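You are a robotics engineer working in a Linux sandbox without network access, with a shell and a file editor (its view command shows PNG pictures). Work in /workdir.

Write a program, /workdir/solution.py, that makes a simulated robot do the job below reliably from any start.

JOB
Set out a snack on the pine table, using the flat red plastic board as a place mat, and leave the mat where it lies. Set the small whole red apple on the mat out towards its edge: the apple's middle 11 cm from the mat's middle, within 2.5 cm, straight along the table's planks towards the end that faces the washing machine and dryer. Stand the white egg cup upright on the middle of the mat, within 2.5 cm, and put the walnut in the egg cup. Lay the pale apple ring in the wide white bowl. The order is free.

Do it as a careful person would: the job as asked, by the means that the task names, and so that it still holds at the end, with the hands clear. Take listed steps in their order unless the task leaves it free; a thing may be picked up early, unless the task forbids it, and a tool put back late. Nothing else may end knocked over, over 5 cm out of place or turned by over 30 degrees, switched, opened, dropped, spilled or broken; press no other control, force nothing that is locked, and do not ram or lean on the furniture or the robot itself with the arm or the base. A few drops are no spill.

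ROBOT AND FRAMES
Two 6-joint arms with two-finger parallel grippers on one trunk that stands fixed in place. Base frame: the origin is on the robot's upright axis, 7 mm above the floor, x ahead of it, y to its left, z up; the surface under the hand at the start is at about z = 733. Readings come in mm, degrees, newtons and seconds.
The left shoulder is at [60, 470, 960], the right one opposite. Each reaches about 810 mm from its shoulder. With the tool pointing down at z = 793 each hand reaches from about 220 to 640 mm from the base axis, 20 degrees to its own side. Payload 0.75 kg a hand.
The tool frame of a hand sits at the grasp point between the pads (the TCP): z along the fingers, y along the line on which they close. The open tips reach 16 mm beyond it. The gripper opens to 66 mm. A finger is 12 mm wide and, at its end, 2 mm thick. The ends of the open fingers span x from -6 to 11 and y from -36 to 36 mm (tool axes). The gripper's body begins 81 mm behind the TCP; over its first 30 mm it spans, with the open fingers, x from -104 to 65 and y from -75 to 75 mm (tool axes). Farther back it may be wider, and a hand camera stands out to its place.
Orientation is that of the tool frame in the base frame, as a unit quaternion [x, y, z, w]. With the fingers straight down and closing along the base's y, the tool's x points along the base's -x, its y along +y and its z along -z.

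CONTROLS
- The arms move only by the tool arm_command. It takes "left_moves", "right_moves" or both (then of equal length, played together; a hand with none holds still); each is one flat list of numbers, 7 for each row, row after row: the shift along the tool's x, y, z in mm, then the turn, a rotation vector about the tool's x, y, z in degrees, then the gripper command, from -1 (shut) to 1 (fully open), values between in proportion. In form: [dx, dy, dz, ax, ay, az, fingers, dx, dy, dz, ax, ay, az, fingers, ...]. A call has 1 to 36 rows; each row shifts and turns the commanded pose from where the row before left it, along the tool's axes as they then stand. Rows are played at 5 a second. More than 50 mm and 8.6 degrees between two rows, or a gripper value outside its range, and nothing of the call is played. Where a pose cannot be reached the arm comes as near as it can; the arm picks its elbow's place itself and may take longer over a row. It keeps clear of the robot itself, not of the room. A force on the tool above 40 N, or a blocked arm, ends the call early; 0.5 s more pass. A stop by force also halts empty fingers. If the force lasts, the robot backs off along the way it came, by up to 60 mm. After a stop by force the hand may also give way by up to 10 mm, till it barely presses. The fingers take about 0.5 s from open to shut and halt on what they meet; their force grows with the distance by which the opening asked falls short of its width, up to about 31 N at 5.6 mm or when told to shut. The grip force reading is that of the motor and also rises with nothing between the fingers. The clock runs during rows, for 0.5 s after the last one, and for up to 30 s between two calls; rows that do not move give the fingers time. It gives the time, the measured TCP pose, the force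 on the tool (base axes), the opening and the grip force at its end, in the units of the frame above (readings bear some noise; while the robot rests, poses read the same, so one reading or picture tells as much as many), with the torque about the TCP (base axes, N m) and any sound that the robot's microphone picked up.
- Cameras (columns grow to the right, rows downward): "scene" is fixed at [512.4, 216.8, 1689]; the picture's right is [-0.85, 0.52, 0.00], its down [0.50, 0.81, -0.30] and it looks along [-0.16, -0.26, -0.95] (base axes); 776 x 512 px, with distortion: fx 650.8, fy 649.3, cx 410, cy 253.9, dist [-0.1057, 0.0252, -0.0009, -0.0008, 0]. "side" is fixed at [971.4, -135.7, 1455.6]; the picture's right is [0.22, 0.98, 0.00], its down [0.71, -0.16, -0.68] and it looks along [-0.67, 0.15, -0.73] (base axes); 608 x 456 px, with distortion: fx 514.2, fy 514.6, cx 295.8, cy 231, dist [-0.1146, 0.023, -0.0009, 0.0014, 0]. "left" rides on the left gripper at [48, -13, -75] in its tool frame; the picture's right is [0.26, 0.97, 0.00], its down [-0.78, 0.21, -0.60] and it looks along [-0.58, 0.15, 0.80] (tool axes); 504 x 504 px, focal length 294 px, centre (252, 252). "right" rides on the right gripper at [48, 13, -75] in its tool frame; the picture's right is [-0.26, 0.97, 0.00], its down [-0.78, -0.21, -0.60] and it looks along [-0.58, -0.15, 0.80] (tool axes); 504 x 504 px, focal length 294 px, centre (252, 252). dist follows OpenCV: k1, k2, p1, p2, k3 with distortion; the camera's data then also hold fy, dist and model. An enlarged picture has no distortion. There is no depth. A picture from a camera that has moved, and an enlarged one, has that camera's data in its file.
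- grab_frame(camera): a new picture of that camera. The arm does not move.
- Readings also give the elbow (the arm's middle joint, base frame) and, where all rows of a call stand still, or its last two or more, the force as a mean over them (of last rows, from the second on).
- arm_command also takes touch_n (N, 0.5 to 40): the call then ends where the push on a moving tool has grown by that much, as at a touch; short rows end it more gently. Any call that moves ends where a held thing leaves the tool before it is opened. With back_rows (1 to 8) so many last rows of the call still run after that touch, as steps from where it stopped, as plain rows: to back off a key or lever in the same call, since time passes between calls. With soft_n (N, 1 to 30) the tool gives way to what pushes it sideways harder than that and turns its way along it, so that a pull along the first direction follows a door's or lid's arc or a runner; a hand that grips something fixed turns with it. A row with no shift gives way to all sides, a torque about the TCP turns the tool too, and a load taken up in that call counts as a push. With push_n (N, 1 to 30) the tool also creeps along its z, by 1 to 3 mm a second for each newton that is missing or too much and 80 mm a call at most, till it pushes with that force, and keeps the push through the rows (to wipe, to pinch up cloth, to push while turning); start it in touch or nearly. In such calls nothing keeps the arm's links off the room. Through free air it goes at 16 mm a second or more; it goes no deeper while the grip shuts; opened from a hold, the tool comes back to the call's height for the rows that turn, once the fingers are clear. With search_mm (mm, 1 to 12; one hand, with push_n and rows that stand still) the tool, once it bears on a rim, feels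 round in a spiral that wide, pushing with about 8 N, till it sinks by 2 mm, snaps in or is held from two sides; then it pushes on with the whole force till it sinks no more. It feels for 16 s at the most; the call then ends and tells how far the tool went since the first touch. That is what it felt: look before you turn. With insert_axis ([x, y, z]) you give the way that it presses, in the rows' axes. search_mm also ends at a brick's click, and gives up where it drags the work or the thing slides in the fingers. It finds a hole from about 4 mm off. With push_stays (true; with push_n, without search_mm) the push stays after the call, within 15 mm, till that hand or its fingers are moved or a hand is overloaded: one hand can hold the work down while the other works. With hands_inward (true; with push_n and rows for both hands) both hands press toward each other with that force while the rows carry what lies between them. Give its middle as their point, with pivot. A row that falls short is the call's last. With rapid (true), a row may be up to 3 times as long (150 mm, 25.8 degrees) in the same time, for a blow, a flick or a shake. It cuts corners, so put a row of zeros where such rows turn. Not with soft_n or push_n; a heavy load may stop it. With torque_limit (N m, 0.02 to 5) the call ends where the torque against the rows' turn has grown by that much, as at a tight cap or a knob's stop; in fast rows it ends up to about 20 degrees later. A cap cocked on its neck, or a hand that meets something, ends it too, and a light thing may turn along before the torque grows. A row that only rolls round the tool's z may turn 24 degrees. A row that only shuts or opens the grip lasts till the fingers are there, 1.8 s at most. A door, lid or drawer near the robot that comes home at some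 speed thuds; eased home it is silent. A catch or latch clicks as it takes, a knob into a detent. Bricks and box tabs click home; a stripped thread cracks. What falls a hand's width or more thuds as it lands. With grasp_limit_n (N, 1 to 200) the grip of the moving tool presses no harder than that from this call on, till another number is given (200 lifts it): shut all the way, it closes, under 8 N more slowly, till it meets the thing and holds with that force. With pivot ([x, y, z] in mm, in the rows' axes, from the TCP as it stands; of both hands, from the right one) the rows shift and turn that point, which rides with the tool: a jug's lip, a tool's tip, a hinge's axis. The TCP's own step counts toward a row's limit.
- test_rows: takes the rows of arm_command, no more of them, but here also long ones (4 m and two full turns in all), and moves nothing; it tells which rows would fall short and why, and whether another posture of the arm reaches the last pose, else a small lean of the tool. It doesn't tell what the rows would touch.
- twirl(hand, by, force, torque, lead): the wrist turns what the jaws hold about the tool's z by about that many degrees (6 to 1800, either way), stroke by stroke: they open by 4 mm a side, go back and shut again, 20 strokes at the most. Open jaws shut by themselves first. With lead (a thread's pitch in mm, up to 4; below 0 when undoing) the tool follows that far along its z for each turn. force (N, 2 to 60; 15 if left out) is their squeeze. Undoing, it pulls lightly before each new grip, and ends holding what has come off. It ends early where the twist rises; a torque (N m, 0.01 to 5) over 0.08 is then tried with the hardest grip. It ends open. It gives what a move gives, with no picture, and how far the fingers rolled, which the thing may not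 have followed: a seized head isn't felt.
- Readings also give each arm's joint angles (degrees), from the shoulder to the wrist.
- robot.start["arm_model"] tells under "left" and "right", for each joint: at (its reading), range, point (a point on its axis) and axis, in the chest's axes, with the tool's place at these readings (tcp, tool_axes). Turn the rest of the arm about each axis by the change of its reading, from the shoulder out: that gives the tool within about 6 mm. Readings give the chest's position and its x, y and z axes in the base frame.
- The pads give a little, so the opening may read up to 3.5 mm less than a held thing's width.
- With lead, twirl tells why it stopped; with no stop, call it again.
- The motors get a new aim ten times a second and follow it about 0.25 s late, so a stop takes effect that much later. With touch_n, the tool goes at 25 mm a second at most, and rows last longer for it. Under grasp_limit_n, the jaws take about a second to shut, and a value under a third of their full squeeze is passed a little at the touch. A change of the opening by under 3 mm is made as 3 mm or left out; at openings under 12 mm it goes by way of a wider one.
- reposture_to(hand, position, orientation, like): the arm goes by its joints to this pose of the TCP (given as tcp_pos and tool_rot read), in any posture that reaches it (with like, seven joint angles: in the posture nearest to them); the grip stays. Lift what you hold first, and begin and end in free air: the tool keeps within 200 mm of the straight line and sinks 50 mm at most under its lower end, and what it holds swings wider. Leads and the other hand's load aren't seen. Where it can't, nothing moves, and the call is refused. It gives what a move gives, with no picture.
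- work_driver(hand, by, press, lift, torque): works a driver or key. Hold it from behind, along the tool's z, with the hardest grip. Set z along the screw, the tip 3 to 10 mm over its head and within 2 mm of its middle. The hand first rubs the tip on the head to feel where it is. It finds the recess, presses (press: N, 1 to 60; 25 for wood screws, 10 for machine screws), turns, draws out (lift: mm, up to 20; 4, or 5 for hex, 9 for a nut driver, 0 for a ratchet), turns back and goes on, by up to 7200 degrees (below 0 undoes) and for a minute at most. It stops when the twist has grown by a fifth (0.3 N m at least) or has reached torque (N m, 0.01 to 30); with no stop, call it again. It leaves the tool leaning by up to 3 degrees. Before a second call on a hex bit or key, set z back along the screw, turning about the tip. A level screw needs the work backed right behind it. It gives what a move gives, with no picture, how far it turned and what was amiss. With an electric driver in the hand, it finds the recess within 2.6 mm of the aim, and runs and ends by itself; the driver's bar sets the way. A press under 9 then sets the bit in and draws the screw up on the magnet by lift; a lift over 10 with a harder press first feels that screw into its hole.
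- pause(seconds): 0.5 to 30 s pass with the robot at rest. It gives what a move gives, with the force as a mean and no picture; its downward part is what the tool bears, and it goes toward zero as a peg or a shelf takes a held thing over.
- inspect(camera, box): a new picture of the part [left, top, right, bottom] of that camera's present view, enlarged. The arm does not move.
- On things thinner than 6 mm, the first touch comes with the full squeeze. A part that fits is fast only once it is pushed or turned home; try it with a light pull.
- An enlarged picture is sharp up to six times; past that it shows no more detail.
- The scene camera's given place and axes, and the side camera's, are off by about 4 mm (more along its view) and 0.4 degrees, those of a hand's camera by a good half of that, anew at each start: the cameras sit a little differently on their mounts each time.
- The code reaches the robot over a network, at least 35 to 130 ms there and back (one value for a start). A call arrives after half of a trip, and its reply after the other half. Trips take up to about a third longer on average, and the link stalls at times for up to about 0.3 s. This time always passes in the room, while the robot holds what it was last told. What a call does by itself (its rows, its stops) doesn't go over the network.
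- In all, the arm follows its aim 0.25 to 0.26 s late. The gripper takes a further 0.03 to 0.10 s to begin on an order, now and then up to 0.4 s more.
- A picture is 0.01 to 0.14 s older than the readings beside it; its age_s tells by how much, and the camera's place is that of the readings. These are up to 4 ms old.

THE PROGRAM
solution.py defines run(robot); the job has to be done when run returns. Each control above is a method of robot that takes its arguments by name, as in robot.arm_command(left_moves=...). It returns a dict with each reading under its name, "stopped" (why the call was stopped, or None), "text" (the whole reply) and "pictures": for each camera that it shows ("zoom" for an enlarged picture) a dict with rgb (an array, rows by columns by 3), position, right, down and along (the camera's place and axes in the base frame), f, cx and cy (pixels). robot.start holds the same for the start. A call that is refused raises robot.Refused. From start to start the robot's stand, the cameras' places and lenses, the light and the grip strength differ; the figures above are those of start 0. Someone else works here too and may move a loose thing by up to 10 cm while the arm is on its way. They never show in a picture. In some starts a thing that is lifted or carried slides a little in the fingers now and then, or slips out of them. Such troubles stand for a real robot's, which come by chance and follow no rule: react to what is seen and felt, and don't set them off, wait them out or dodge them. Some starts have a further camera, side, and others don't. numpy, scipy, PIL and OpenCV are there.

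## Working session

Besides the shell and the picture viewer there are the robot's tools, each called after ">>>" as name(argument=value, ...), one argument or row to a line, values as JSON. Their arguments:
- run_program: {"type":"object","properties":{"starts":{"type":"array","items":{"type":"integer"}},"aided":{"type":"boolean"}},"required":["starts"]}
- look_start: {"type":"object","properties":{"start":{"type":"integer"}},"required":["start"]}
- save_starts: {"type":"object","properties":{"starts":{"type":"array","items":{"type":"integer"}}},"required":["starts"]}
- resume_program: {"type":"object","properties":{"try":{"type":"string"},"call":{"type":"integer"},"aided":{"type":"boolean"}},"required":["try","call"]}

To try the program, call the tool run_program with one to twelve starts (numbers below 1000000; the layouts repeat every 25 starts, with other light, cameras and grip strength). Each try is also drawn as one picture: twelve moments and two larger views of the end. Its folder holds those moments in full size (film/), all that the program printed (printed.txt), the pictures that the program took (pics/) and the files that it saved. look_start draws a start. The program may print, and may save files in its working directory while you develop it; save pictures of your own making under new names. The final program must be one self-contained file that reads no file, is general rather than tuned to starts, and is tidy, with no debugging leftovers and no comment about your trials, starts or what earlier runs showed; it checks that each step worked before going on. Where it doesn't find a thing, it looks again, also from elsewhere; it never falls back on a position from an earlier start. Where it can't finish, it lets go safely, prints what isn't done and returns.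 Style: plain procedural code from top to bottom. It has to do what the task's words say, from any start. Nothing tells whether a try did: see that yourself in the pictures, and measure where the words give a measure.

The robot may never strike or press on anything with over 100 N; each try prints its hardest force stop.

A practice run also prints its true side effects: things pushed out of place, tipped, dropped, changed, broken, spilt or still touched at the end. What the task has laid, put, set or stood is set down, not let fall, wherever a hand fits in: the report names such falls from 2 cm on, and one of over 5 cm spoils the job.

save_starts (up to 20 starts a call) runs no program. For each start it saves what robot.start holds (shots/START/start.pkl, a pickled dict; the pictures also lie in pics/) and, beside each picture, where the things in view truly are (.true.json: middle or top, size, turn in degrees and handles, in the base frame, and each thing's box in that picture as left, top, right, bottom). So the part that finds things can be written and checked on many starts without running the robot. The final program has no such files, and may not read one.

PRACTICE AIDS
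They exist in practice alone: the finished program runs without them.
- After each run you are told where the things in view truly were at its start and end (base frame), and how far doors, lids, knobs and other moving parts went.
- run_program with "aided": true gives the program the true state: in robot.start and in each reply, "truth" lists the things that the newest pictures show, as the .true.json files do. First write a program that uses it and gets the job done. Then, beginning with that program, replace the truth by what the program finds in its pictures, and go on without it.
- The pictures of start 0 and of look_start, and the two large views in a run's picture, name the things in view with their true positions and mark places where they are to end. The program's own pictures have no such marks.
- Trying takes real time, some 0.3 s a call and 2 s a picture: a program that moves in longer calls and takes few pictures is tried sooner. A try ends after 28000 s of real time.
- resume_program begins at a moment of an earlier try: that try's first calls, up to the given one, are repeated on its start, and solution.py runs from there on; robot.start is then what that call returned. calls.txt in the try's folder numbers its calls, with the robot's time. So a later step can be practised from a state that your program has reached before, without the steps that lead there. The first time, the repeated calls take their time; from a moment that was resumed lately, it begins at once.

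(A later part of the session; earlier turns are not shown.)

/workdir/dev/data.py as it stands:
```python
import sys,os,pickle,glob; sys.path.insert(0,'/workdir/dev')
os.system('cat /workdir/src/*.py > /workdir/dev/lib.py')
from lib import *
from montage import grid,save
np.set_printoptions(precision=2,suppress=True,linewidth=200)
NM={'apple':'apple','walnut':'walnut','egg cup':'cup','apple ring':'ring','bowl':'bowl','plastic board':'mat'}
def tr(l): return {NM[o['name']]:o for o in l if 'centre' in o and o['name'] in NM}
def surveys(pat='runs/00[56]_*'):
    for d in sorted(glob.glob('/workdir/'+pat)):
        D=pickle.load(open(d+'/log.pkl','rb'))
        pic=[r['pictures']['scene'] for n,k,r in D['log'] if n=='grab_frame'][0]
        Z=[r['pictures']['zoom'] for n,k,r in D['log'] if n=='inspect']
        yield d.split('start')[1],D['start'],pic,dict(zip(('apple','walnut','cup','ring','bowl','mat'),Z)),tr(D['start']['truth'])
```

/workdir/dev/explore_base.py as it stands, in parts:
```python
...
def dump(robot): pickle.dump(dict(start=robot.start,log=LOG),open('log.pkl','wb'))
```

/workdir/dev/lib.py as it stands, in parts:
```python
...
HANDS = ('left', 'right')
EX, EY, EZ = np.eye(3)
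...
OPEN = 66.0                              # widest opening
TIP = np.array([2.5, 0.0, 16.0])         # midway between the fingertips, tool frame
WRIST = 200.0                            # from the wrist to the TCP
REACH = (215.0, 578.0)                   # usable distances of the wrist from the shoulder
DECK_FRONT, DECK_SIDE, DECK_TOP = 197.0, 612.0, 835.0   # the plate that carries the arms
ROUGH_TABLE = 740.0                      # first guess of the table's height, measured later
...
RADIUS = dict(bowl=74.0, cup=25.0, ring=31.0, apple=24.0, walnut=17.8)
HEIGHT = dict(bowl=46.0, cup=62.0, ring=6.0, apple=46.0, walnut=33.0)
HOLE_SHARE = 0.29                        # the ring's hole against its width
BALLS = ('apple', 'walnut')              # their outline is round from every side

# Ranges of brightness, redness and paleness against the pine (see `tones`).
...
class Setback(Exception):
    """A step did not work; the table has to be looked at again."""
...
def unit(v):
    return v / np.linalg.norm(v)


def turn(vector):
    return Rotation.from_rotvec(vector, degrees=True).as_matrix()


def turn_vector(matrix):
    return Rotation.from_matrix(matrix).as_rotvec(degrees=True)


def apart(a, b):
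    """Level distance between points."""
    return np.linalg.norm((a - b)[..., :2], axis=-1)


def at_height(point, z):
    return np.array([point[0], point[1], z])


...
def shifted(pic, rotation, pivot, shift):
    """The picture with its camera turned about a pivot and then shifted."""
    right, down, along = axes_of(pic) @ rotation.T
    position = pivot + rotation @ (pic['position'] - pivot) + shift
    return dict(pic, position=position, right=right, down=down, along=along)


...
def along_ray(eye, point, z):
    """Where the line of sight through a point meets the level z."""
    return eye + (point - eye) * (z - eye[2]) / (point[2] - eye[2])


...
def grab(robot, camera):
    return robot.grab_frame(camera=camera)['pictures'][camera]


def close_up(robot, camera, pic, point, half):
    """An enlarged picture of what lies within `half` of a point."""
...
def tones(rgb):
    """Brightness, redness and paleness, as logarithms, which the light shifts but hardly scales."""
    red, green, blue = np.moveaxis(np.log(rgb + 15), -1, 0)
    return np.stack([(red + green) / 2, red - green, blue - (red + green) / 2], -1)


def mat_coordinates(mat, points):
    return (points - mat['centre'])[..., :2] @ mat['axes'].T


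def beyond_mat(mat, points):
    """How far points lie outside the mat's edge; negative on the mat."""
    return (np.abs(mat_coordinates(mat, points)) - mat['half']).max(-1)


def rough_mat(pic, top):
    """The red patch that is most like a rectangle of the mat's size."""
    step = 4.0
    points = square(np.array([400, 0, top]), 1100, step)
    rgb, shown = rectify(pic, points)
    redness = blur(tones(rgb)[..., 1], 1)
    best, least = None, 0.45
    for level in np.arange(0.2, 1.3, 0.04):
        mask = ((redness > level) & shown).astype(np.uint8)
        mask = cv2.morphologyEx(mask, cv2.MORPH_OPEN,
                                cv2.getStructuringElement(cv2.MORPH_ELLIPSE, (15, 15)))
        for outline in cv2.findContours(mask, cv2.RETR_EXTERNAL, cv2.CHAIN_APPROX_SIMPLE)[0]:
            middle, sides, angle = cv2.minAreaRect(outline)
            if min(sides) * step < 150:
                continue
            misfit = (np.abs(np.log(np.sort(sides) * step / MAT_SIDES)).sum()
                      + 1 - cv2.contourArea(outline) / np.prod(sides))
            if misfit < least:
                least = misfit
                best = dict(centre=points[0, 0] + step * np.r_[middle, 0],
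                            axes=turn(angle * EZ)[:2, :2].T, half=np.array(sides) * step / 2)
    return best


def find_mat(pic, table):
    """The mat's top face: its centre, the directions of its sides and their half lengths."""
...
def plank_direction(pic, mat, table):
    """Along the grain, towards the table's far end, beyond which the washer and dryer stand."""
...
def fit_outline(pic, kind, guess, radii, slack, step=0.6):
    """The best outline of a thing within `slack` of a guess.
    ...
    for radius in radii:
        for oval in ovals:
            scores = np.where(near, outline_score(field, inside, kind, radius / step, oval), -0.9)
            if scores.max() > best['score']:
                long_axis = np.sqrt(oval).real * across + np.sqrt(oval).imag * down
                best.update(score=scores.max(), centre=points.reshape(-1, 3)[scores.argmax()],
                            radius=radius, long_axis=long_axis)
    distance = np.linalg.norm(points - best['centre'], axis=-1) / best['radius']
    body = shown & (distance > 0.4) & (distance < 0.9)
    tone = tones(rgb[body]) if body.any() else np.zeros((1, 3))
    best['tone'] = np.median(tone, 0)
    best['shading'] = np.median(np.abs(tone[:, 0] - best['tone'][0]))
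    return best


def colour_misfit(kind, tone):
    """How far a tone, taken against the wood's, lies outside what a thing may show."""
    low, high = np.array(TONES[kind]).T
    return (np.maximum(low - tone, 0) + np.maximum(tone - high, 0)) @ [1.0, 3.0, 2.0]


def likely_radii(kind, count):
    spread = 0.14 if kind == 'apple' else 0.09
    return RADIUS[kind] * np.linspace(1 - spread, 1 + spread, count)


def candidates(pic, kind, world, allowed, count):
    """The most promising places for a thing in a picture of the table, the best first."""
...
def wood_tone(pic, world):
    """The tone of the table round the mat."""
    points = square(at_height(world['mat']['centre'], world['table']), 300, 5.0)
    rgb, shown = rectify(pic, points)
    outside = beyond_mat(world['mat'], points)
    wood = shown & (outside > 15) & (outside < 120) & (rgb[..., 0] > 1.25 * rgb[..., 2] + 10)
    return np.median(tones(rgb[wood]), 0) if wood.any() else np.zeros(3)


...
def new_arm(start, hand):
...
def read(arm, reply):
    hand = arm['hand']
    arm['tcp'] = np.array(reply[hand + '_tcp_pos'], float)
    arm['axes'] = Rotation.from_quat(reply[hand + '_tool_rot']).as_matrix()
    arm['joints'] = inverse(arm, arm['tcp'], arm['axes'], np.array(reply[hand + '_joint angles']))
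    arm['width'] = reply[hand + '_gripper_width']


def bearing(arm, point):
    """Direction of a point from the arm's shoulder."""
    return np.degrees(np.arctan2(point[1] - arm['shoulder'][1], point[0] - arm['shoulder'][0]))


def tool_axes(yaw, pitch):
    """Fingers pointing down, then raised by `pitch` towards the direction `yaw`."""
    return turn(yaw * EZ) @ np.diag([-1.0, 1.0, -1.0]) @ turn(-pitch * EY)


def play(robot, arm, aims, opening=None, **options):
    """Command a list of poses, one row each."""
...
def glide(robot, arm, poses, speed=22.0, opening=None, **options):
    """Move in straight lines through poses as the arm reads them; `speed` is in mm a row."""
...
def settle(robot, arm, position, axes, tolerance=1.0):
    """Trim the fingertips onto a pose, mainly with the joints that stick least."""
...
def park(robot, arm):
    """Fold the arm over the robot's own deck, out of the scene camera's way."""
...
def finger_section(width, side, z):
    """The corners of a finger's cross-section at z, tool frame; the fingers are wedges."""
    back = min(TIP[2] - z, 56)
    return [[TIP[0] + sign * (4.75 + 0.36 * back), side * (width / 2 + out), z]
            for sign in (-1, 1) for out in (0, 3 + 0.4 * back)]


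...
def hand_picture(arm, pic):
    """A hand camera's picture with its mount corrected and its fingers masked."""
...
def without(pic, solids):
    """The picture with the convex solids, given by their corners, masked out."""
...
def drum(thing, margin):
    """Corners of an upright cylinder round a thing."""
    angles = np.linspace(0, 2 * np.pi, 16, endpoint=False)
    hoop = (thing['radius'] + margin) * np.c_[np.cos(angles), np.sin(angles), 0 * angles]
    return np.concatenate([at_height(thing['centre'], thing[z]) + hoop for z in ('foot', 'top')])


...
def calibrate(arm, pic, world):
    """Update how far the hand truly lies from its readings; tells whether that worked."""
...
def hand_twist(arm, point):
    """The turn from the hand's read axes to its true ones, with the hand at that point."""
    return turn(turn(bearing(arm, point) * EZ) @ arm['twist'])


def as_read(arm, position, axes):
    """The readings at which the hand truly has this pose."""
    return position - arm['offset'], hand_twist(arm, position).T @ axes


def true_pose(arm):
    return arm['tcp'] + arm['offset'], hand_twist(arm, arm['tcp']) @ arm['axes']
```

```bash
cd /workdir && python3 - <<'E'
import re
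p='src/0_head.py'; s=open(p).read()
s=s.replace("""WRIST = 200.0                            # from the wrist to the TCP
""","""WRIST = 200.0                            # from the wrist to the TCP
LINK = 303.0                             # upper arm and forearm
""")
s=s.replace("apple=46.0, walnut=33.0)","apple=45.0, walnut=33.0)")
s=s.replace("""BALLS = ('apple', 'walnut')              # their outline is round from every side
""","""FLOOR = dict(cup=31.0, bowl=7.0)         # the inside bottom above the foot
BALLS = ('apple', 'walnut')              # their outline is round from every side

# The job.
ORDER = ('apple', 'ring', 'cup', 'walnut')
VESSEL = dict(ring='bowl', walnut='cup')
APPLE_DISTANCE = 110.0                   # from the mat's middle
TOLERANCE = 25.0

# Grips: where a thing's centre lies in the tool frame, and the squeeze in N.
# The centre of a ball is its middle, that of anything else the middle of its top.
HOLD = dict(apple=(2.5, 0, 2), ring=(2.5, 20, 10.5), cup=(2.5, 0, -2), walnut=(2.5, 0, 9))
SQUEEZE = dict(apple=8, ring=5, cup=10, walnut=12)
RING_OPENING = 36.0                      # one finger goes into the hole, the other outside
""")
open(p,'w').write(s)
p='src/2_outline.py'; s=open(p).read()
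a=s.index("    body = shown & (distance > 0.4)"); b=s.index("    return best\n")
s=s[:a]+"""    core, body, fringe = [median_tone(rgb[shown & (distance > inner) & (distance < outer)])
                          for inner, outer in ((0, 0.5), (0.4, 0.9), (0.65, 0.9))]
    return dict(best, tone=body, bulge=core[0] - fringe[0])
"""+s[b+len("    return best\n"):]
s=s.replace("""    return np.median(tones(rgb[wood]), 0) if wood.any() else np.zeros(3)
""","""    return median_tone(rgb[wood])
""")
open(p,'w').write(s)
p='src/2_mat.py'; s=open(p).read()
s=s.replace("""def mat_coordinates(""","""def median_tone(colours):
    return np.median(tones(colours), 0) if len(colours) else np.zeros(3)


def mat_coordinates(""",1)
open(p,'w').write(s)
E
cat > src/6_survey.py <<'E'
# ---------------------------------------------------------------- looking over the table

def resting(thing, point, foot):
    """The thing standing at that place with its foot at that height."""
    kind = thing['kind']
    height = HEIGHT[kind] * (thing['radius'] / RADIUS[kind] if kind in BALLS else 1)
    centre = at_height(point, foot + height * (0.5 if kind in BALLS else 1))
    return dict(thing, centre=centre, foot=foot, top=foot + height)


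def seated(thing, eye, world):
    """The thing moved along the line of sight till it rests on what lies there."""
    def on(name, foot):
        level = resting(thing, thing['centre'], foot)['centre'][2]
        return dict(resting(thing, along_ray(eye, thing['centre'], level), foot), seat=name)

    for name, floor in FLOOR.items():
        vessel = world['things'].get(name)
        if vessel and thing['kind'] not in FLOOR:
            inside = on(name, vessel['foot'] + floor)
            if apart(inside['centre'], vessel['centre']) < 0.65 * vessel['radius']:
                return inside
    on_mat = on('mat', world['mat']['centre'][2])
    return on_mat if beyond_mat(world['mat'], on_mat['centre']) < 0 else on('table', world['table'])


def plausibility(thing, wood):
    """How much a fitted outline looks like the thing; a walnut bulges, unlike knots and shadows."""
    flatness = max(0.0, 0.08 - thing['bulge']) if thing['kind'] == 'walnut' else 0.0
    return thing['score'] - colour_misfit(thing['kind'], thing['tone'] - wood) - 2.5 * flatness


def locate(pic, enlarge, kind, world):
    """Find a thing in a picture, first where it is expected; None if it is not seen."""
    eye, wood = pic['position'], wood_tone(pic, world)

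    def allowed(points):
        free = (apart(points, world['mat']['centre']) < 430) & (points[..., 0] > DECK_FRONT - 30)
        for other in world['things'].values():
            if other['kind'] != 'bowl':
                level = points[0, 0, 2]
                free &= apart(points, along_ray(eye, other['centre'], level)) > other['radius'] + 5
        return free

    def examine(point):
        guess = seated(dict(kind=kind, centre=point, radius=RADIUS[kind]), eye, world)['centre']
        view = enlarge(guess, RADIUS[kind] + 30)
        thing = fit_outline(view, kind, guess, likely_radii(kind, 9), 14)
        return dict(seated(thing, eye, world), merit=plausibility(thing, wood))

    found = [examine(world['expected'][kind])] if kind in world['expected'] else []
    if not found or found[0]['merit'] < 0.4:
        for point, _ in candidates(pic, kind, world, allowed, 4):
            found.append(examine(point))
            if found[-1]['merit'] > 0.5:
                break
    found = [thing for thing in found if thing['merit'] > 0.35]
    return max(found, key=lambda thing: thing['merit']) if found else None


def survey(robot, arms, world):
    """Fold the arms away and find the mat and the things with the scene camera."""
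    for arm in arms:
        park(robot, arm)
    pic = grab(robot, 'scene')
    mat = find_mat(pic, world['table'])
    if mat is None:
        raise Setback('the mat was not seen')
    world.update(picture=pic, mat=mat, things={})
    for kind in ('bowl', 'cup', 'ring', 'apple', 'walnut'):
        thing = locate(pic, lambda *part: close_up(robot, 'scene', pic, *part), kind, world)
        if thing:
            world['things'][kind] = thing
            world['expected'][kind] = thing['centre']


def get_bearings(robot, arms):
    """Find the mat, the planks' direction, the table's height and the hands' errors."""
    first_views = [(dict(arm), hand_picture(arm, robot.start['pictures'][arm['hand']]))
                   for arm in arms]
    for arm in arms:
        park(robot, arm)
    pic = grab(robot, 'scene')
    world = dict(table=ROUGH_TABLE, picture=pic, things={}, expected={})
    for last_round in (False, True):
        world['mat'] = find_mat(pic, world['table'])
        if world['mat'] is None:
            raise Setback('the mat was not seen')
        for arm, (at_start, view) in zip(arms, first_views):
            trial = dict(at_start)
            if calibrate(trial, view, world):
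                arm.update(offset=trial['offset'], twist=trial['twist'], calibrated=True)
        sinks = [arm['offset'][2] for arm in arms if arm['calibrated']]
        if sinks and not last_round:
            world['table'] -= np.mean(sinks)
    world['planks'] = plank_direction(pic, world['mat'], world['table'])
    return world


E
cat > src/7_plan.py <<'E'
# ---------------------------------------------------------------- choosing a hand and its poses

def hand_hull(opening):
    """Points on the outside of the fingers and of the hand's body, tool frame."""
    fingers = [corner for side in (-1, 1) for z in (16, 0, -20, -40, -60)
               for corner in finger_section(opening, side, z)]
    outline = [(25, 75), (-25, 75), (45, 50), (65, 25), (65, 0), (-65, 30), (-104, 25)]
    body = [(x, side * y, z) for x, y in outline for side in (-1, 1) for z in (-78, -111)]
    neck = [(x, y, z) for x in (-35, 35) for y in (-35, 35) for z in (-150, -200)]
    return np.array(fingers + body + neck, float)


def gaps(points, world, ignored):
    """The least distance of some points from the robot's deck and from each thing."""
    deck = np.max([points[:, 0] - DECK_FRONT, np.abs(points[:, 1]) - DECK_SIDE,
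                   points[:, 2] - DECK_TOP], 0)
    things = [np.maximum(apart(points, thing['centre']) - thing['radius'], points[:, 2] - thing['top'])
              for kind, thing in world['things'].items() if kind not in ignored]
    return np.min([deck] + things, 1)


def strain(arm, position, axes):
    """How awkward a pose is: the arm stretched or folded, or the wrist straight."""
    wrist = position - WRIST * axes[:, 2] - arm['shoulder']
    distance = np.linalg.norm(wrist)
    if not REACH[0] < distance < REACH[1]:
        return np.inf
    fold = np.degrees(np.arccos(distance / (2 * LINK)))
    forearm = turn(fold * unit(np.cross(EZ, wrist))) @ unit(wrist)
    bend = np.degrees(np.arccos(min(forearm @ axes[:, 2], 1.0)))
    return ((max(0.0, distance - 540, 245 - distance) / 8) ** 2 + (max(0.0, 24 - bend) / 4) ** 2)


def pose_cost(arm, thing, hold, axes, opening, world):
    """How bad it is to hold a thing like this where it lies, and above there."""
    position = thing['centre'] - axes @ hold
    cost = max(strain(arm, *as_read(arm, position + rise * EZ, axes)) for rise in (0, 75))
    if cost == np.inf:
        return cost
    hull = position + hand_hull(opening) @ axes.T
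    spaces = gaps(hull, world, (thing['kind'], thing['seat']))
    if thing['seat'] == 'table':
        mat = world['mat']
        spaces = np.r_[spaces, np.maximum(beyond_mat(mat, hull), hull[:, 2] - mat['centre'][2]).min()]
    return cost + np.sum((np.maximum(0, 16 - spaces) / 4) ** 2) if spaces.min() > -3 else np.inf


def plan_transfer(arms, thing, goal, world):
    """The best hand, hold and tool axes for taking a thing and for setting it down, or None."""
    kind = thing['kind']
    opening = RING_OPENING if kind == 'ring' else min(OPEN, 2 * thing['radius'] + 22)
    holds = [np.array(HOLD[kind]) * [1, side, 1] for side in ((1, -1) if kind == 'ring' else (1,))]
    tilt_allowed = dict(apple=0, cup=0, ring=30, walnut=60)[kind]

    def best_poses(arm, where, hold):
        poses = {}
        for pitch in range(-20, 51, 5):
            for offset in range(-90, 91, 10):
                axes = tool_axes(bearing(arm, where['centre']) + offset, pitch)
                cost = (pose_cost(arm, where, hold, axes, opening, world)
                        + (offset / 35) ** 2 + (pitch / 20) ** 2)
                if where is thing:
                    cost += 60 * (axes[:, 1] @ thing['long_axis']) ** 2
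                if cost < poses.get(pitch, (np.inf,))[0]:
                    poses[pitch] = (cost, axes)
        return poses

    best, least = None, np.inf
    for arm in arms:
        for hold in holds:
            ends = best_poses(arm, goal, hold)
            for pitch, (cost, axes) in best_poses(arm, thing, hold).items():
                for end_pitch, (end_cost, end_axes) in ends.items():
                    tilt = abs(end_pitch - pitch)
                    total = cost + end_cost + 8 * (tilt / (tilt_allowed + 1)) ** 2
                    if tilt <= tilt_allowed and total < least:
                        least = total
                        best = dict(arm=arm, hold=hold, opening=opening, axes=axes, end_axes=end_axes, cost=total)
    return best


E
cat > src/8_steps.py <<'E'
# ---------------------------------------------------------------- taking and setting down

def travel(robot, arm, poses, speed=22.0, opening=None):
    """Move the hand through true poses."""
    glide(robot, arm, [as_read(arm, *pose) for pose in poses], speed, opening)


def arrive(robot, arm, position, axes, tolerance):
    """Move the hand slowly and exactly to a true pose nearby."""
    travel(robot, arm, [(position, axes)], 8)
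    settle(robot, arm, *as_read(arm, position, axes), tolerance)


def hand_view(robot, arm, world, held=None):
    """A picture of the hand camera with its true pose; it also updates the hand's error."""
    pic = hand_picture(arm, grab(robot, arm['hand']))
    hidden = [arm['tcp'] + held @ arm['axes'].T] if held is not None else []
    calibrate(arm, without(pic, hidden), world)
    return shifted(pic, hand_twist(arm, arm['tcp']), arm['tcp'], arm['offset'])


def measure_again(view, thing, slack):
    """The thing as the hand camera shows it."""
    radii = thing['radius'] * np.linspace(0.93, 1.07, 9)
    seen = fit_outline(view, thing['kind'], thing['centre'], radii, slack)
    if seen['score'] < 0.35:
        raise Setback(f"the {thing['kind']} is no longer where it was seen")
    return dict(thing, centre=along_ray(view['position'], seen['centre'], thing['centre'][2]))


def grip_width(thing):
    return thing['radius'] * (1.08 - HOLE_SHARE if thing['kind'] == 'ring' else 2)


def check_grip(arm, thing):
    if abs(arm['width'] - grip_width(thing)) > 9:
        raise Setback(f"the {thing['kind']} is not between the fingers")


def take(robot, plan, thing, world):
    """Close in on a thing and grip it; gives its centre in the tool frame."""
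    arm, axes, hold = plan['arm'], plan['axes'], plan['hold']
    clear = thing['top'] - (thing['centre'] + axes @ (TIP - hold))[2]
    above = thing['centre'] - axes @ hold + (clear + 50) * EZ
    travel(robot, arm, [(at_height(above, DECK_TOP + 70), axes), (above, axes)], 26, plan['opening'])
    thing = measure_again(hand_view(robot, arm, world), thing, 14)
    arrive(robot, arm, thing['centre'] - axes @ hold + (clear + 12) * EZ, axes, 2.5)
    thing = measure_again(hand_view(robot, arm, world), thing, 8)
    position = thing['centre'] - axes @ hold
    if thing['kind'] == 'ring':
        arrive(robot, arm, position + (clear + 4) * EZ, axes, 1.2)
    arrive(robot, arm, position, axes, 2.0)
    play(robot, arm, [arm['aim']] * 3, 0, grasp_limit_n=SQUEEZE[thing['kind']])
    check_grip(arm, thing)
    position, axes = true_pose(arm)
    return axes.T @ (thing['centre'] - position) * [1, 0, 1] + hold * EY


def carry(robot, plan, thing, hold, goal, world):
    """Carry a thing low over the table to above its goal."""
    arm, axes, end_axes = plan['arm'], plan['axes'], plan['end_axes']
    start, end = true_pose(arm)[0], goal['centre'] - end_axes @ hold
    load = (drum(thing, 0) - thing['centre']) @ axes + hold
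    hull = np.r_[hand_hull(arm['width']), load]
    swing = turn_vector(end_axes @ axes.T)
    poses = []
    for share in np.linspace(0, 1, 13):
        frame = turn(share * swing) @ axes
        position = start + share * (end - start)
        position[2] = world['mat']['centre'][2] + 20 - (hull @ frame.T)[:, 2].min()
        while gaps(position + hull @ frame.T, world, (thing['kind'],)).min() < 22:
            position[2] += 2
        poses.append((position, frame))
    heights = [position[2] for position, _ in poses]
    way = [(at_height(position, max(heights[max(i - 3, 0):i + 4])), frame)
           for i, (position, frame) in list(enumerate(poses))[::3]]
    travel(robot, arm, way[:1], 10)
    check_grip(arm, thing)
    travel(robot, arm, way[1:], 18)
    check_grip(arm, thing)
    return load


def set_down(robot, plan, thing, hold, load, goal, world):
    arm, axes = plan['arm'], plan['end_axes']
    view = hand_view(robot, arm, world, load)
    if goal['seat'] in FLOOR:
        position, now = true_pose(arm)
        vessel = measure_again(without(view, [position + load @ now.T]), world['things'][goal['seat']], 14)
        goal = dict(goal, centre=at_height(vessel['centre'], goal['centre'][2]))
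    position = goal['centre'] - axes @ hold - 1.5 * EZ
    if goal['seat'] == 'cup':
        position[2] = vessel['top'] - 3 - (axes @ TIP)[2]
        arrive(robot, arm, position + 14 * EZ, axes, 1.5)
    else:
        arrive(robot, arm, position + 12 * EZ, axes, 3.0)
    check_grip(arm, thing)
    arrive(robot, arm, position, axes, 2.5)
    grab(robot, arm['hand'])
    let_go(robot, arm, 4 if goal['seat'] == 'cup' else 12)
    world['expected'][thing['kind']] = goal['centre']


def let_go(robot, arm, room):
    """Open the fingers by `room` and draw the hand straight up."""
    play(robot, arm, [arm['aim']] * 3, arm['width'] + room)
    position, axes = true_pose(arm)
    travel(robot, arm, [(position + 50 * EZ, axes)], 10)
    travel(robot, arm, [(at_height(position, max(position[2] + 60, DECK_TOP + 70)), axes)], 22, OPEN)


E
cat > src/9_run.py <<'E'
# ---------------------------------------------------------------- the job

def goal_of(thing, world):
    """The thing as it is to lie in the end."""
    kind, middle = thing['kind'], world['mat']['centre']
    if kind in VESSEL:
        vessel = world['things'][VESSEL[kind]]
        return dict(resting(thing, vessel['centre'], vessel['foot'] + FLOOR[vessel['kind']]),
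                    seat=vessel['kind'])
    point = middle + (APPLE_DISTANCE - 2 if kind == 'apple' else 0) * world['planks']
    return dict(resting(thing, point, middle[2]), seat='mat')


def run(robot):
    arms = [new_arm(robot.start, hand) for hand in HANDS]
    world = get_bearings(robot, arms)
    for kind in ORDER:
        survey(robot, arms, world)
        thing = world['things'][kind]
        goal = goal_of(thing, world)
        plan = plan_transfer(arms, thing, goal, world)
        try:
            hold = take(robot, plan, thing, world)
            load = carry(robot, plan, thing, hold, goal, world)
            set_down(robot, plan, thing, hold, load, goal, world)
        except Setback as setback:
            print('SETBACK', setback)
            let_go(robot, plan['arm'], 12)
    survey(robot, arms, world)
E
cat > dev/rec.py <<'E'


import pickle as _pk, copy as _cp, time as _tm
np.set_printoptions(precision=1,suppress=True,linewidth=200)
_LOG=[]; _CALLS=[]; _NOTES=[]; _T={}
_NM={'apple':'apple','walnut':'walnut','egg cup':'cup','apple ring':'ring','bowl':'bowl','plastic board':'mat'}
def _note(*a): _NOTES.append(f"[{len(_LOG)}] "+' '.join(str(x) for x in a))
def _truth(r):
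    for o in r.get('truth') or []:
        if 'centre' in o and o['name'] in _NM: _T[_NM[o['name']]]=o
class _Rec:
    def __init__(s,r): s._r=r; s.start=r.start; s.Refused=r.Refused; _truth(r.start)
    def __getattr__(s,n):
        f=getattr(s._r,n)
        def g(**k):
            r=f(**k); _LOG.append((n,k,r)); _truth(r)
            if r.get('stopped'): _note('STOPPED',r['stopped'])
            return r
        return g
def _wrap(name,after,keep=False):
    if name not in globals(): return
    f=globals()[name]
    def g(*a,**k):
        if keep: _CALLS.append((name,len(_LOG),[_snap(x) for x in a]))
        try: r=f(*a,**k)
        except Setback as e:
            _note(name,'SETBACK',e); raise
        try: after(r,*a,**k)
        except Exception as e: _note('dev error',name,repr(e))
        return r
    globals()[name]=g
def _snap(x):
    if isinstance(x,dict): return {k:_snap(v) for k,v in x.items()}
    if isinstance(x,_Rec) or callable(x): return None
    return x
def _tt(k): return (_T[k]['centre'],_T[k]['size'],'tilt',_T[k].get('tilt')) if k in _T else ''
def _yp(ax): return 'yaw %.0f pitch %.0f'%(np.degrees(np.arctan2(-ax[0,1],ax[1,1])),np.degrees(np.arcsin(-ax[2,0])))
_wrap('locate',lambda r,pic,e,kind,w:_note('locate',kind,None if r is None else (r['centre'],'r %.1f sc %.2f merit %.2f'%(r['radius'],r['score'],r['merit']),r['seat']),'true',_tt(kind)),True)
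_wrap('fit_outline',lambda r,pic,kind,g,radii,*a,**k:_note('   fit',kind,'sc %.2f r %.1f/%.1f bulge %.2f'%(r['score'],r['radius'],np.mean(radii),r['bulge']),'at',g,'d',r['centre']-g,'tone',[round(float(t),2) for t in r['tone']]),True)
_wrap('match_table',lambda r,*a:_note('      match %.2f'%r[1],r[0]))
_wrap('calibrate',lambda r,arm,*a:_note('   calibrate',arm['hand'],r,arm['offset'],arm['twist'],'mount',arm['mount']),True)
_wrap('plan_transfer',lambda r,arms,t,g,w:_note('PLAN',t['kind'],None if r is None else (r['arm']['hand'],_yp(r['axes']),'bearing %.0f'%bearing(r['arm'],t['centre']),'->',_yp(r['end_axes']),'bearing %.0f'%bearing(r['arm'],g['centre']),r['hold'],round(r.get('cost',0),1)),'goal',g['centre']),True)
_wrap('settle',lambda r,robot,arm,p,ax,*a:_note('   settled err',arm['tcp']+arm['axes']@TIP-p-ax@TIP,'rot',turn_vector(arm['axes']@ax.T),'F',_LOG[-1][2].get(arm['hand']+'_contact_force'),'q',arm['joints'].round()))
_wrap('glide',lambda r,robot,arm,poses,*a,**k:_note('   glide to',poses[-1][0],'err',arm['tcp']-poses[-1][0],'F',_LOG[-1][2].get(arm['hand']+'_contact_force')))
_wrap('check_grip',lambda r,arm,t:_note('   grip',t['kind'],arm['width'],'exp %.1f'%grip_width(t),'force',_LOG[-1][2].get(arm['hand']+'_finger_force')))
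_wrap('take',lambda r,robot,plan,t,w:_note('TAKEN',t['kind'],r))
_wrap('set_down',lambda r,robot,plan,t,*a:_note('SET DOWN',t['kind'],_tt(t['kind'])))
_wrap('get_bearings',lambda r,*a:_note('table %.1f'%r['table'],'mat',r['mat']['centre'],'planks',r['planks']*100,'true',_tt('mat')))
_run=run
def run(robot):
    t0=_tm.process_time()
    try: _run(_Rec(robot))
    finally:
        _note('cpu %.0f'%(_tm.process_time()-t0))
        open('notes.txt','w').write('\n'.join(_NOTES).replace('array(','(')+'\n')
        _pk.dump(dict(start=robot.start,log=_LOG,calls=_CALLS),open('log.pkl','wb'))
E
cat > dev/build.sh <<'E'
#!/bin/sh
cd /workdir; cat src/*.py > dev/lib.py
if [ "$1" = final ]; then cp dev/lib.py solution.py; else cat dev/lib.py dev/rec.py > solution.py; fi
python3 -m py_compile solution.py && wc -l solution.py
E
chmod +x dev/build.sh; dev/build.sh; python3 - <<'E'
import sys,time; sys.path.insert(0,'/workdir/dev')
from data import *
def yp(ax): return 'y%4.0f p%3.0f'%(np.degrees(np.arctan2(-ax[0,1],ax[1,1])),np.degrees(np.arcsin(-ax[2,0])))
for n,s,pic,Z,T in surveys():
    arms=[new_arm(s,h) for h in HANDS]
    table=T['mat']['foot_top_z'][0]
    world=dict(table=table,mat=find_mat(pic,table),things={},planks=EX)
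    for k in RADIUS:
        world['things'][k]=dict(resting(dict(kind=k,radius=RADIUS[k],long_axis=EY*.27*(k=='walnut')),np.array(T[k]['centre']),table),seat='table')
    out=n; t0=time.time()
    for k in ORDER:
        t=world['things'][k]; g=goal_of(t,world); p=plan_transfer(arms,t,g,world)
        out+=' | %s %s %s b%3.0f > %s b%3.0f c%.0f'%(k[0],p['arm']['hand'][0],yp(p['axes']),bearing(p['arm'],t['centre']),yp(p['end_axes']),bearing(p['arm'],g['centre']),p['cost']) if p else ' | None'
        world['things'][k]=g
    print(out,'%.1fs'%(time.time()-t0))
print(s['arm_model']['left']['range'])
E
```

```text
1015 solution.py
1 | a r y  68 p 35 b 38 > y  46 p 35 b 46 c9 | r r y  40 p -0 b 50 > y  25 p -0 b 25 c0 | c l y -33 p 15 b-33 > y -53 p 15 b-53 c2 | w l y -75 p  5 b-45 > y -53 p 15 b-53 c2 0.8s
10 | a l y -44 p -0 b-14 > y  16 p -0 b 16 c2 | r l y -11 p-10 b-21 > y -14 p-10 b-14 c1 | c l y  41 p  5 b 41 > y  20 p  5 b 20 c0 | w l y  74 p -0 b 54 > y  20 p -0 b 20 c1 0.8s
11 | a r y  69 p 40 b 39 > y  47 p 40 b 47 c10 | r r y  50 p  5 b 50 > y  27 p  5 b 27 c0 | c l y -30 p 15 b-30 > y -52 p 15 b-52 c1 | w l y -73 p  5 b-43 > y -52 p 15 b-52 c2 0.8s
12 | a l y -63 p 20 b-13 > y  10 p 20 b 10 c4 | r l y -17 p  5 b-17 > y -34 p 15 b-14 c3 | c l y  32 p 30 b 32 > y  33 p 30 b 13 c5 | w l y  72 p -0 b 42 > y  13 p -0 b 13 c1 0.8s
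13 | a l y -48 p 15 b -8 > y  15 p 15 b 15 c3 | r l y  -4 p 10 b-14 > y -17 p 20 b -7 c3 | c l y  40 p 20 b 40 > y  19 p 20 b 19 c2 | w l y  69 p -0 b 49 > y  19 p -0 b 19 c1 0.8s
14 | a r y  41 p 10 b 21 > y  38 p 10 b 38 c1 | r r y  29 p-10 b 29 > y  12 p-10 b 12 c0 | c r y  58 p 40 b 58 > y  16 p 40 b 46 c9 | w r y 110 p 25 b 70 > y  46 p 10 b 46 c4 0.9s
29 | a l y  15 p 15 b -5 > y  18 p 15 b 18 c2 | r l y   2 p  5 b -8 > y  -7 p 10 b -7 c1 | c l y  40 p 30 b 40 > y  -8 p 30 b 22 c5 | w l y  70 p -0 b 50 > y  22 p -0 b 22 c1 0.8s
3 | a r y  88 p 35 b 38 > y  46 p 35 b 46 c8 | r r y  47 p  5 b 47 > y  17 p  5 b 27 c0 | c l y -54 p 20 b-34 > y -54 p 20 b-54 c2 | w l y -51 p-10 b-51 > y -54 p 15 b-54 c6 0.8s
5 | a l y -58 p  5 b-18 > y   7 p  5 b  7 c3 | r l y -25 p  5 b-25 > y -27 p 10 b-17 c1 | c l y  32 p 15 b 32 > y   9 p 15 b  9 c1 | w l y  72 p -0 b 42 > y   9 p -0 b  9 c1 0.8s
6 | a r y  77 p 25 b 37 > y  46 p 25 b 46 c5 | r r y  39 p -5 b 49 > y  15 p -5 b 25 c0 | c l y -36 p 20 b-36 > y -56 p 20 b-56 c2 | w l y -71 p -0 b-51 > y -56 p 20 b-56 c3 0.8s
7 | a r y  74 p 25 b 34 > y  44 p 25 b 44 c5 | r r y  45 p -0 b 45 > y  22 p -0 b 22 c0 | c l y -67 p 25 b-37 > y -56 p 25 b-56 c4 | w l y -52 p -0 b-52 > y -56 p 25 b-56 c5 0.8s
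8 | a r y  76 p 35 b 36 > y  45 p 35 b 45 c8 | r r y  44 p  5 b 44 > y  25 p 10 b 25 c1 | c l y -44 p 20 b-34 > y -53 p 20 b-53 c3 | w l y -59 p -5 b-49 > y -53 p 20 b-53 c4 0.8s
25 | a r y  67 p 40 b 37 > y  36 p 40 b 46 c9 | r r y  47 p  5 b 47 > y  16 p  5 b 26 c0 | c l y -32 p 15 b-32 > y -52 p 15 b-52 c1 | w l y -76 p  5 b-46 > y -52 p 15 b-52 c2 0.8s
34 | a l y -38 p  5 b-18 > y   8 p  5 b  8 c2 | r l y -25 p -0 b-25 > y -38 p  5 b-18 c1 | c l y  33 p 10 b 33 > y  10 p 10 b 10 c1 | w l y  74 p -0 b 44 > y  10 p -0 b 10 c1 0.8s
39 | a r y  41 p  5 b 21 > y  38 p  5 b 38 c1 | r r y  29 p-10 b 29 > y  12 p-10 b 12 c0 | c r y  58 p 40 b 58 > y  16 p 40 b 46 c9 | w r y 110 p 25 b 70 > y  46 p 10 b 46 c4 0.9s
[[-175.0, 175.0], [-104.0, 70.0], [0.0, 0.0], [2.0, 178.0], [-175.0, 175.0], [-105.0, 126.0], [-175.0, 175.0]]
```

>>> run_program(
  starts=[0],
  aided=true,
)

```text
start 0: the program ran to its end; ended at 169 s after 113 calls; force stops 0; side effects: apple ring broken; walnut is still touched; egg cup is still touched; picture: runs/007_start0/film.png
truly, at the start (base frame, mm): apple middle [410.0, -207.0, 755.0], turned -87.0 degrees; plastic board middle [418.0, 4.0, 739.0], turned -87.0 degrees; egg cup middle [436.0, 235.0, 764.0], turned -87.0 degrees; walnut middle [296.0, 227.0, 749.0], turned -87.0 degrees; egg cup top [436.0, 235.0, 764.0], turned -87.0 degrees; apple ring middle [290.0, -224.0, 736.0], turned -87.0 degrees; white bowl top [561.0, -229.0, 740.0], turned -87.0 degrees; bowl middle [561.0, -229.0, 756.0], turned -87.0 degrees
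truly, at the end (base frame, mm): apple middle [521.0, 1.0, 767.0], turned -103.0 degrees; plastic board middle [418.0, 4.0, 739.0], turned -87.0 degrees; egg cup middle [136.0, 257.0, 976.0], turned -129.0 degrees; walnut middle [136.0, 249.0, 1011.0], turned -87.0 degrees; egg cup top [136.0, 257.0, 976.0], turned -129.0 degrees; apple ring middle [293.0, -223.0, 735.0], turned -87.0 degrees; white bowl top [561.0, -229.0, 740.0], turned -87.0 degrees
SETBACK the ring is not between the fingers
```

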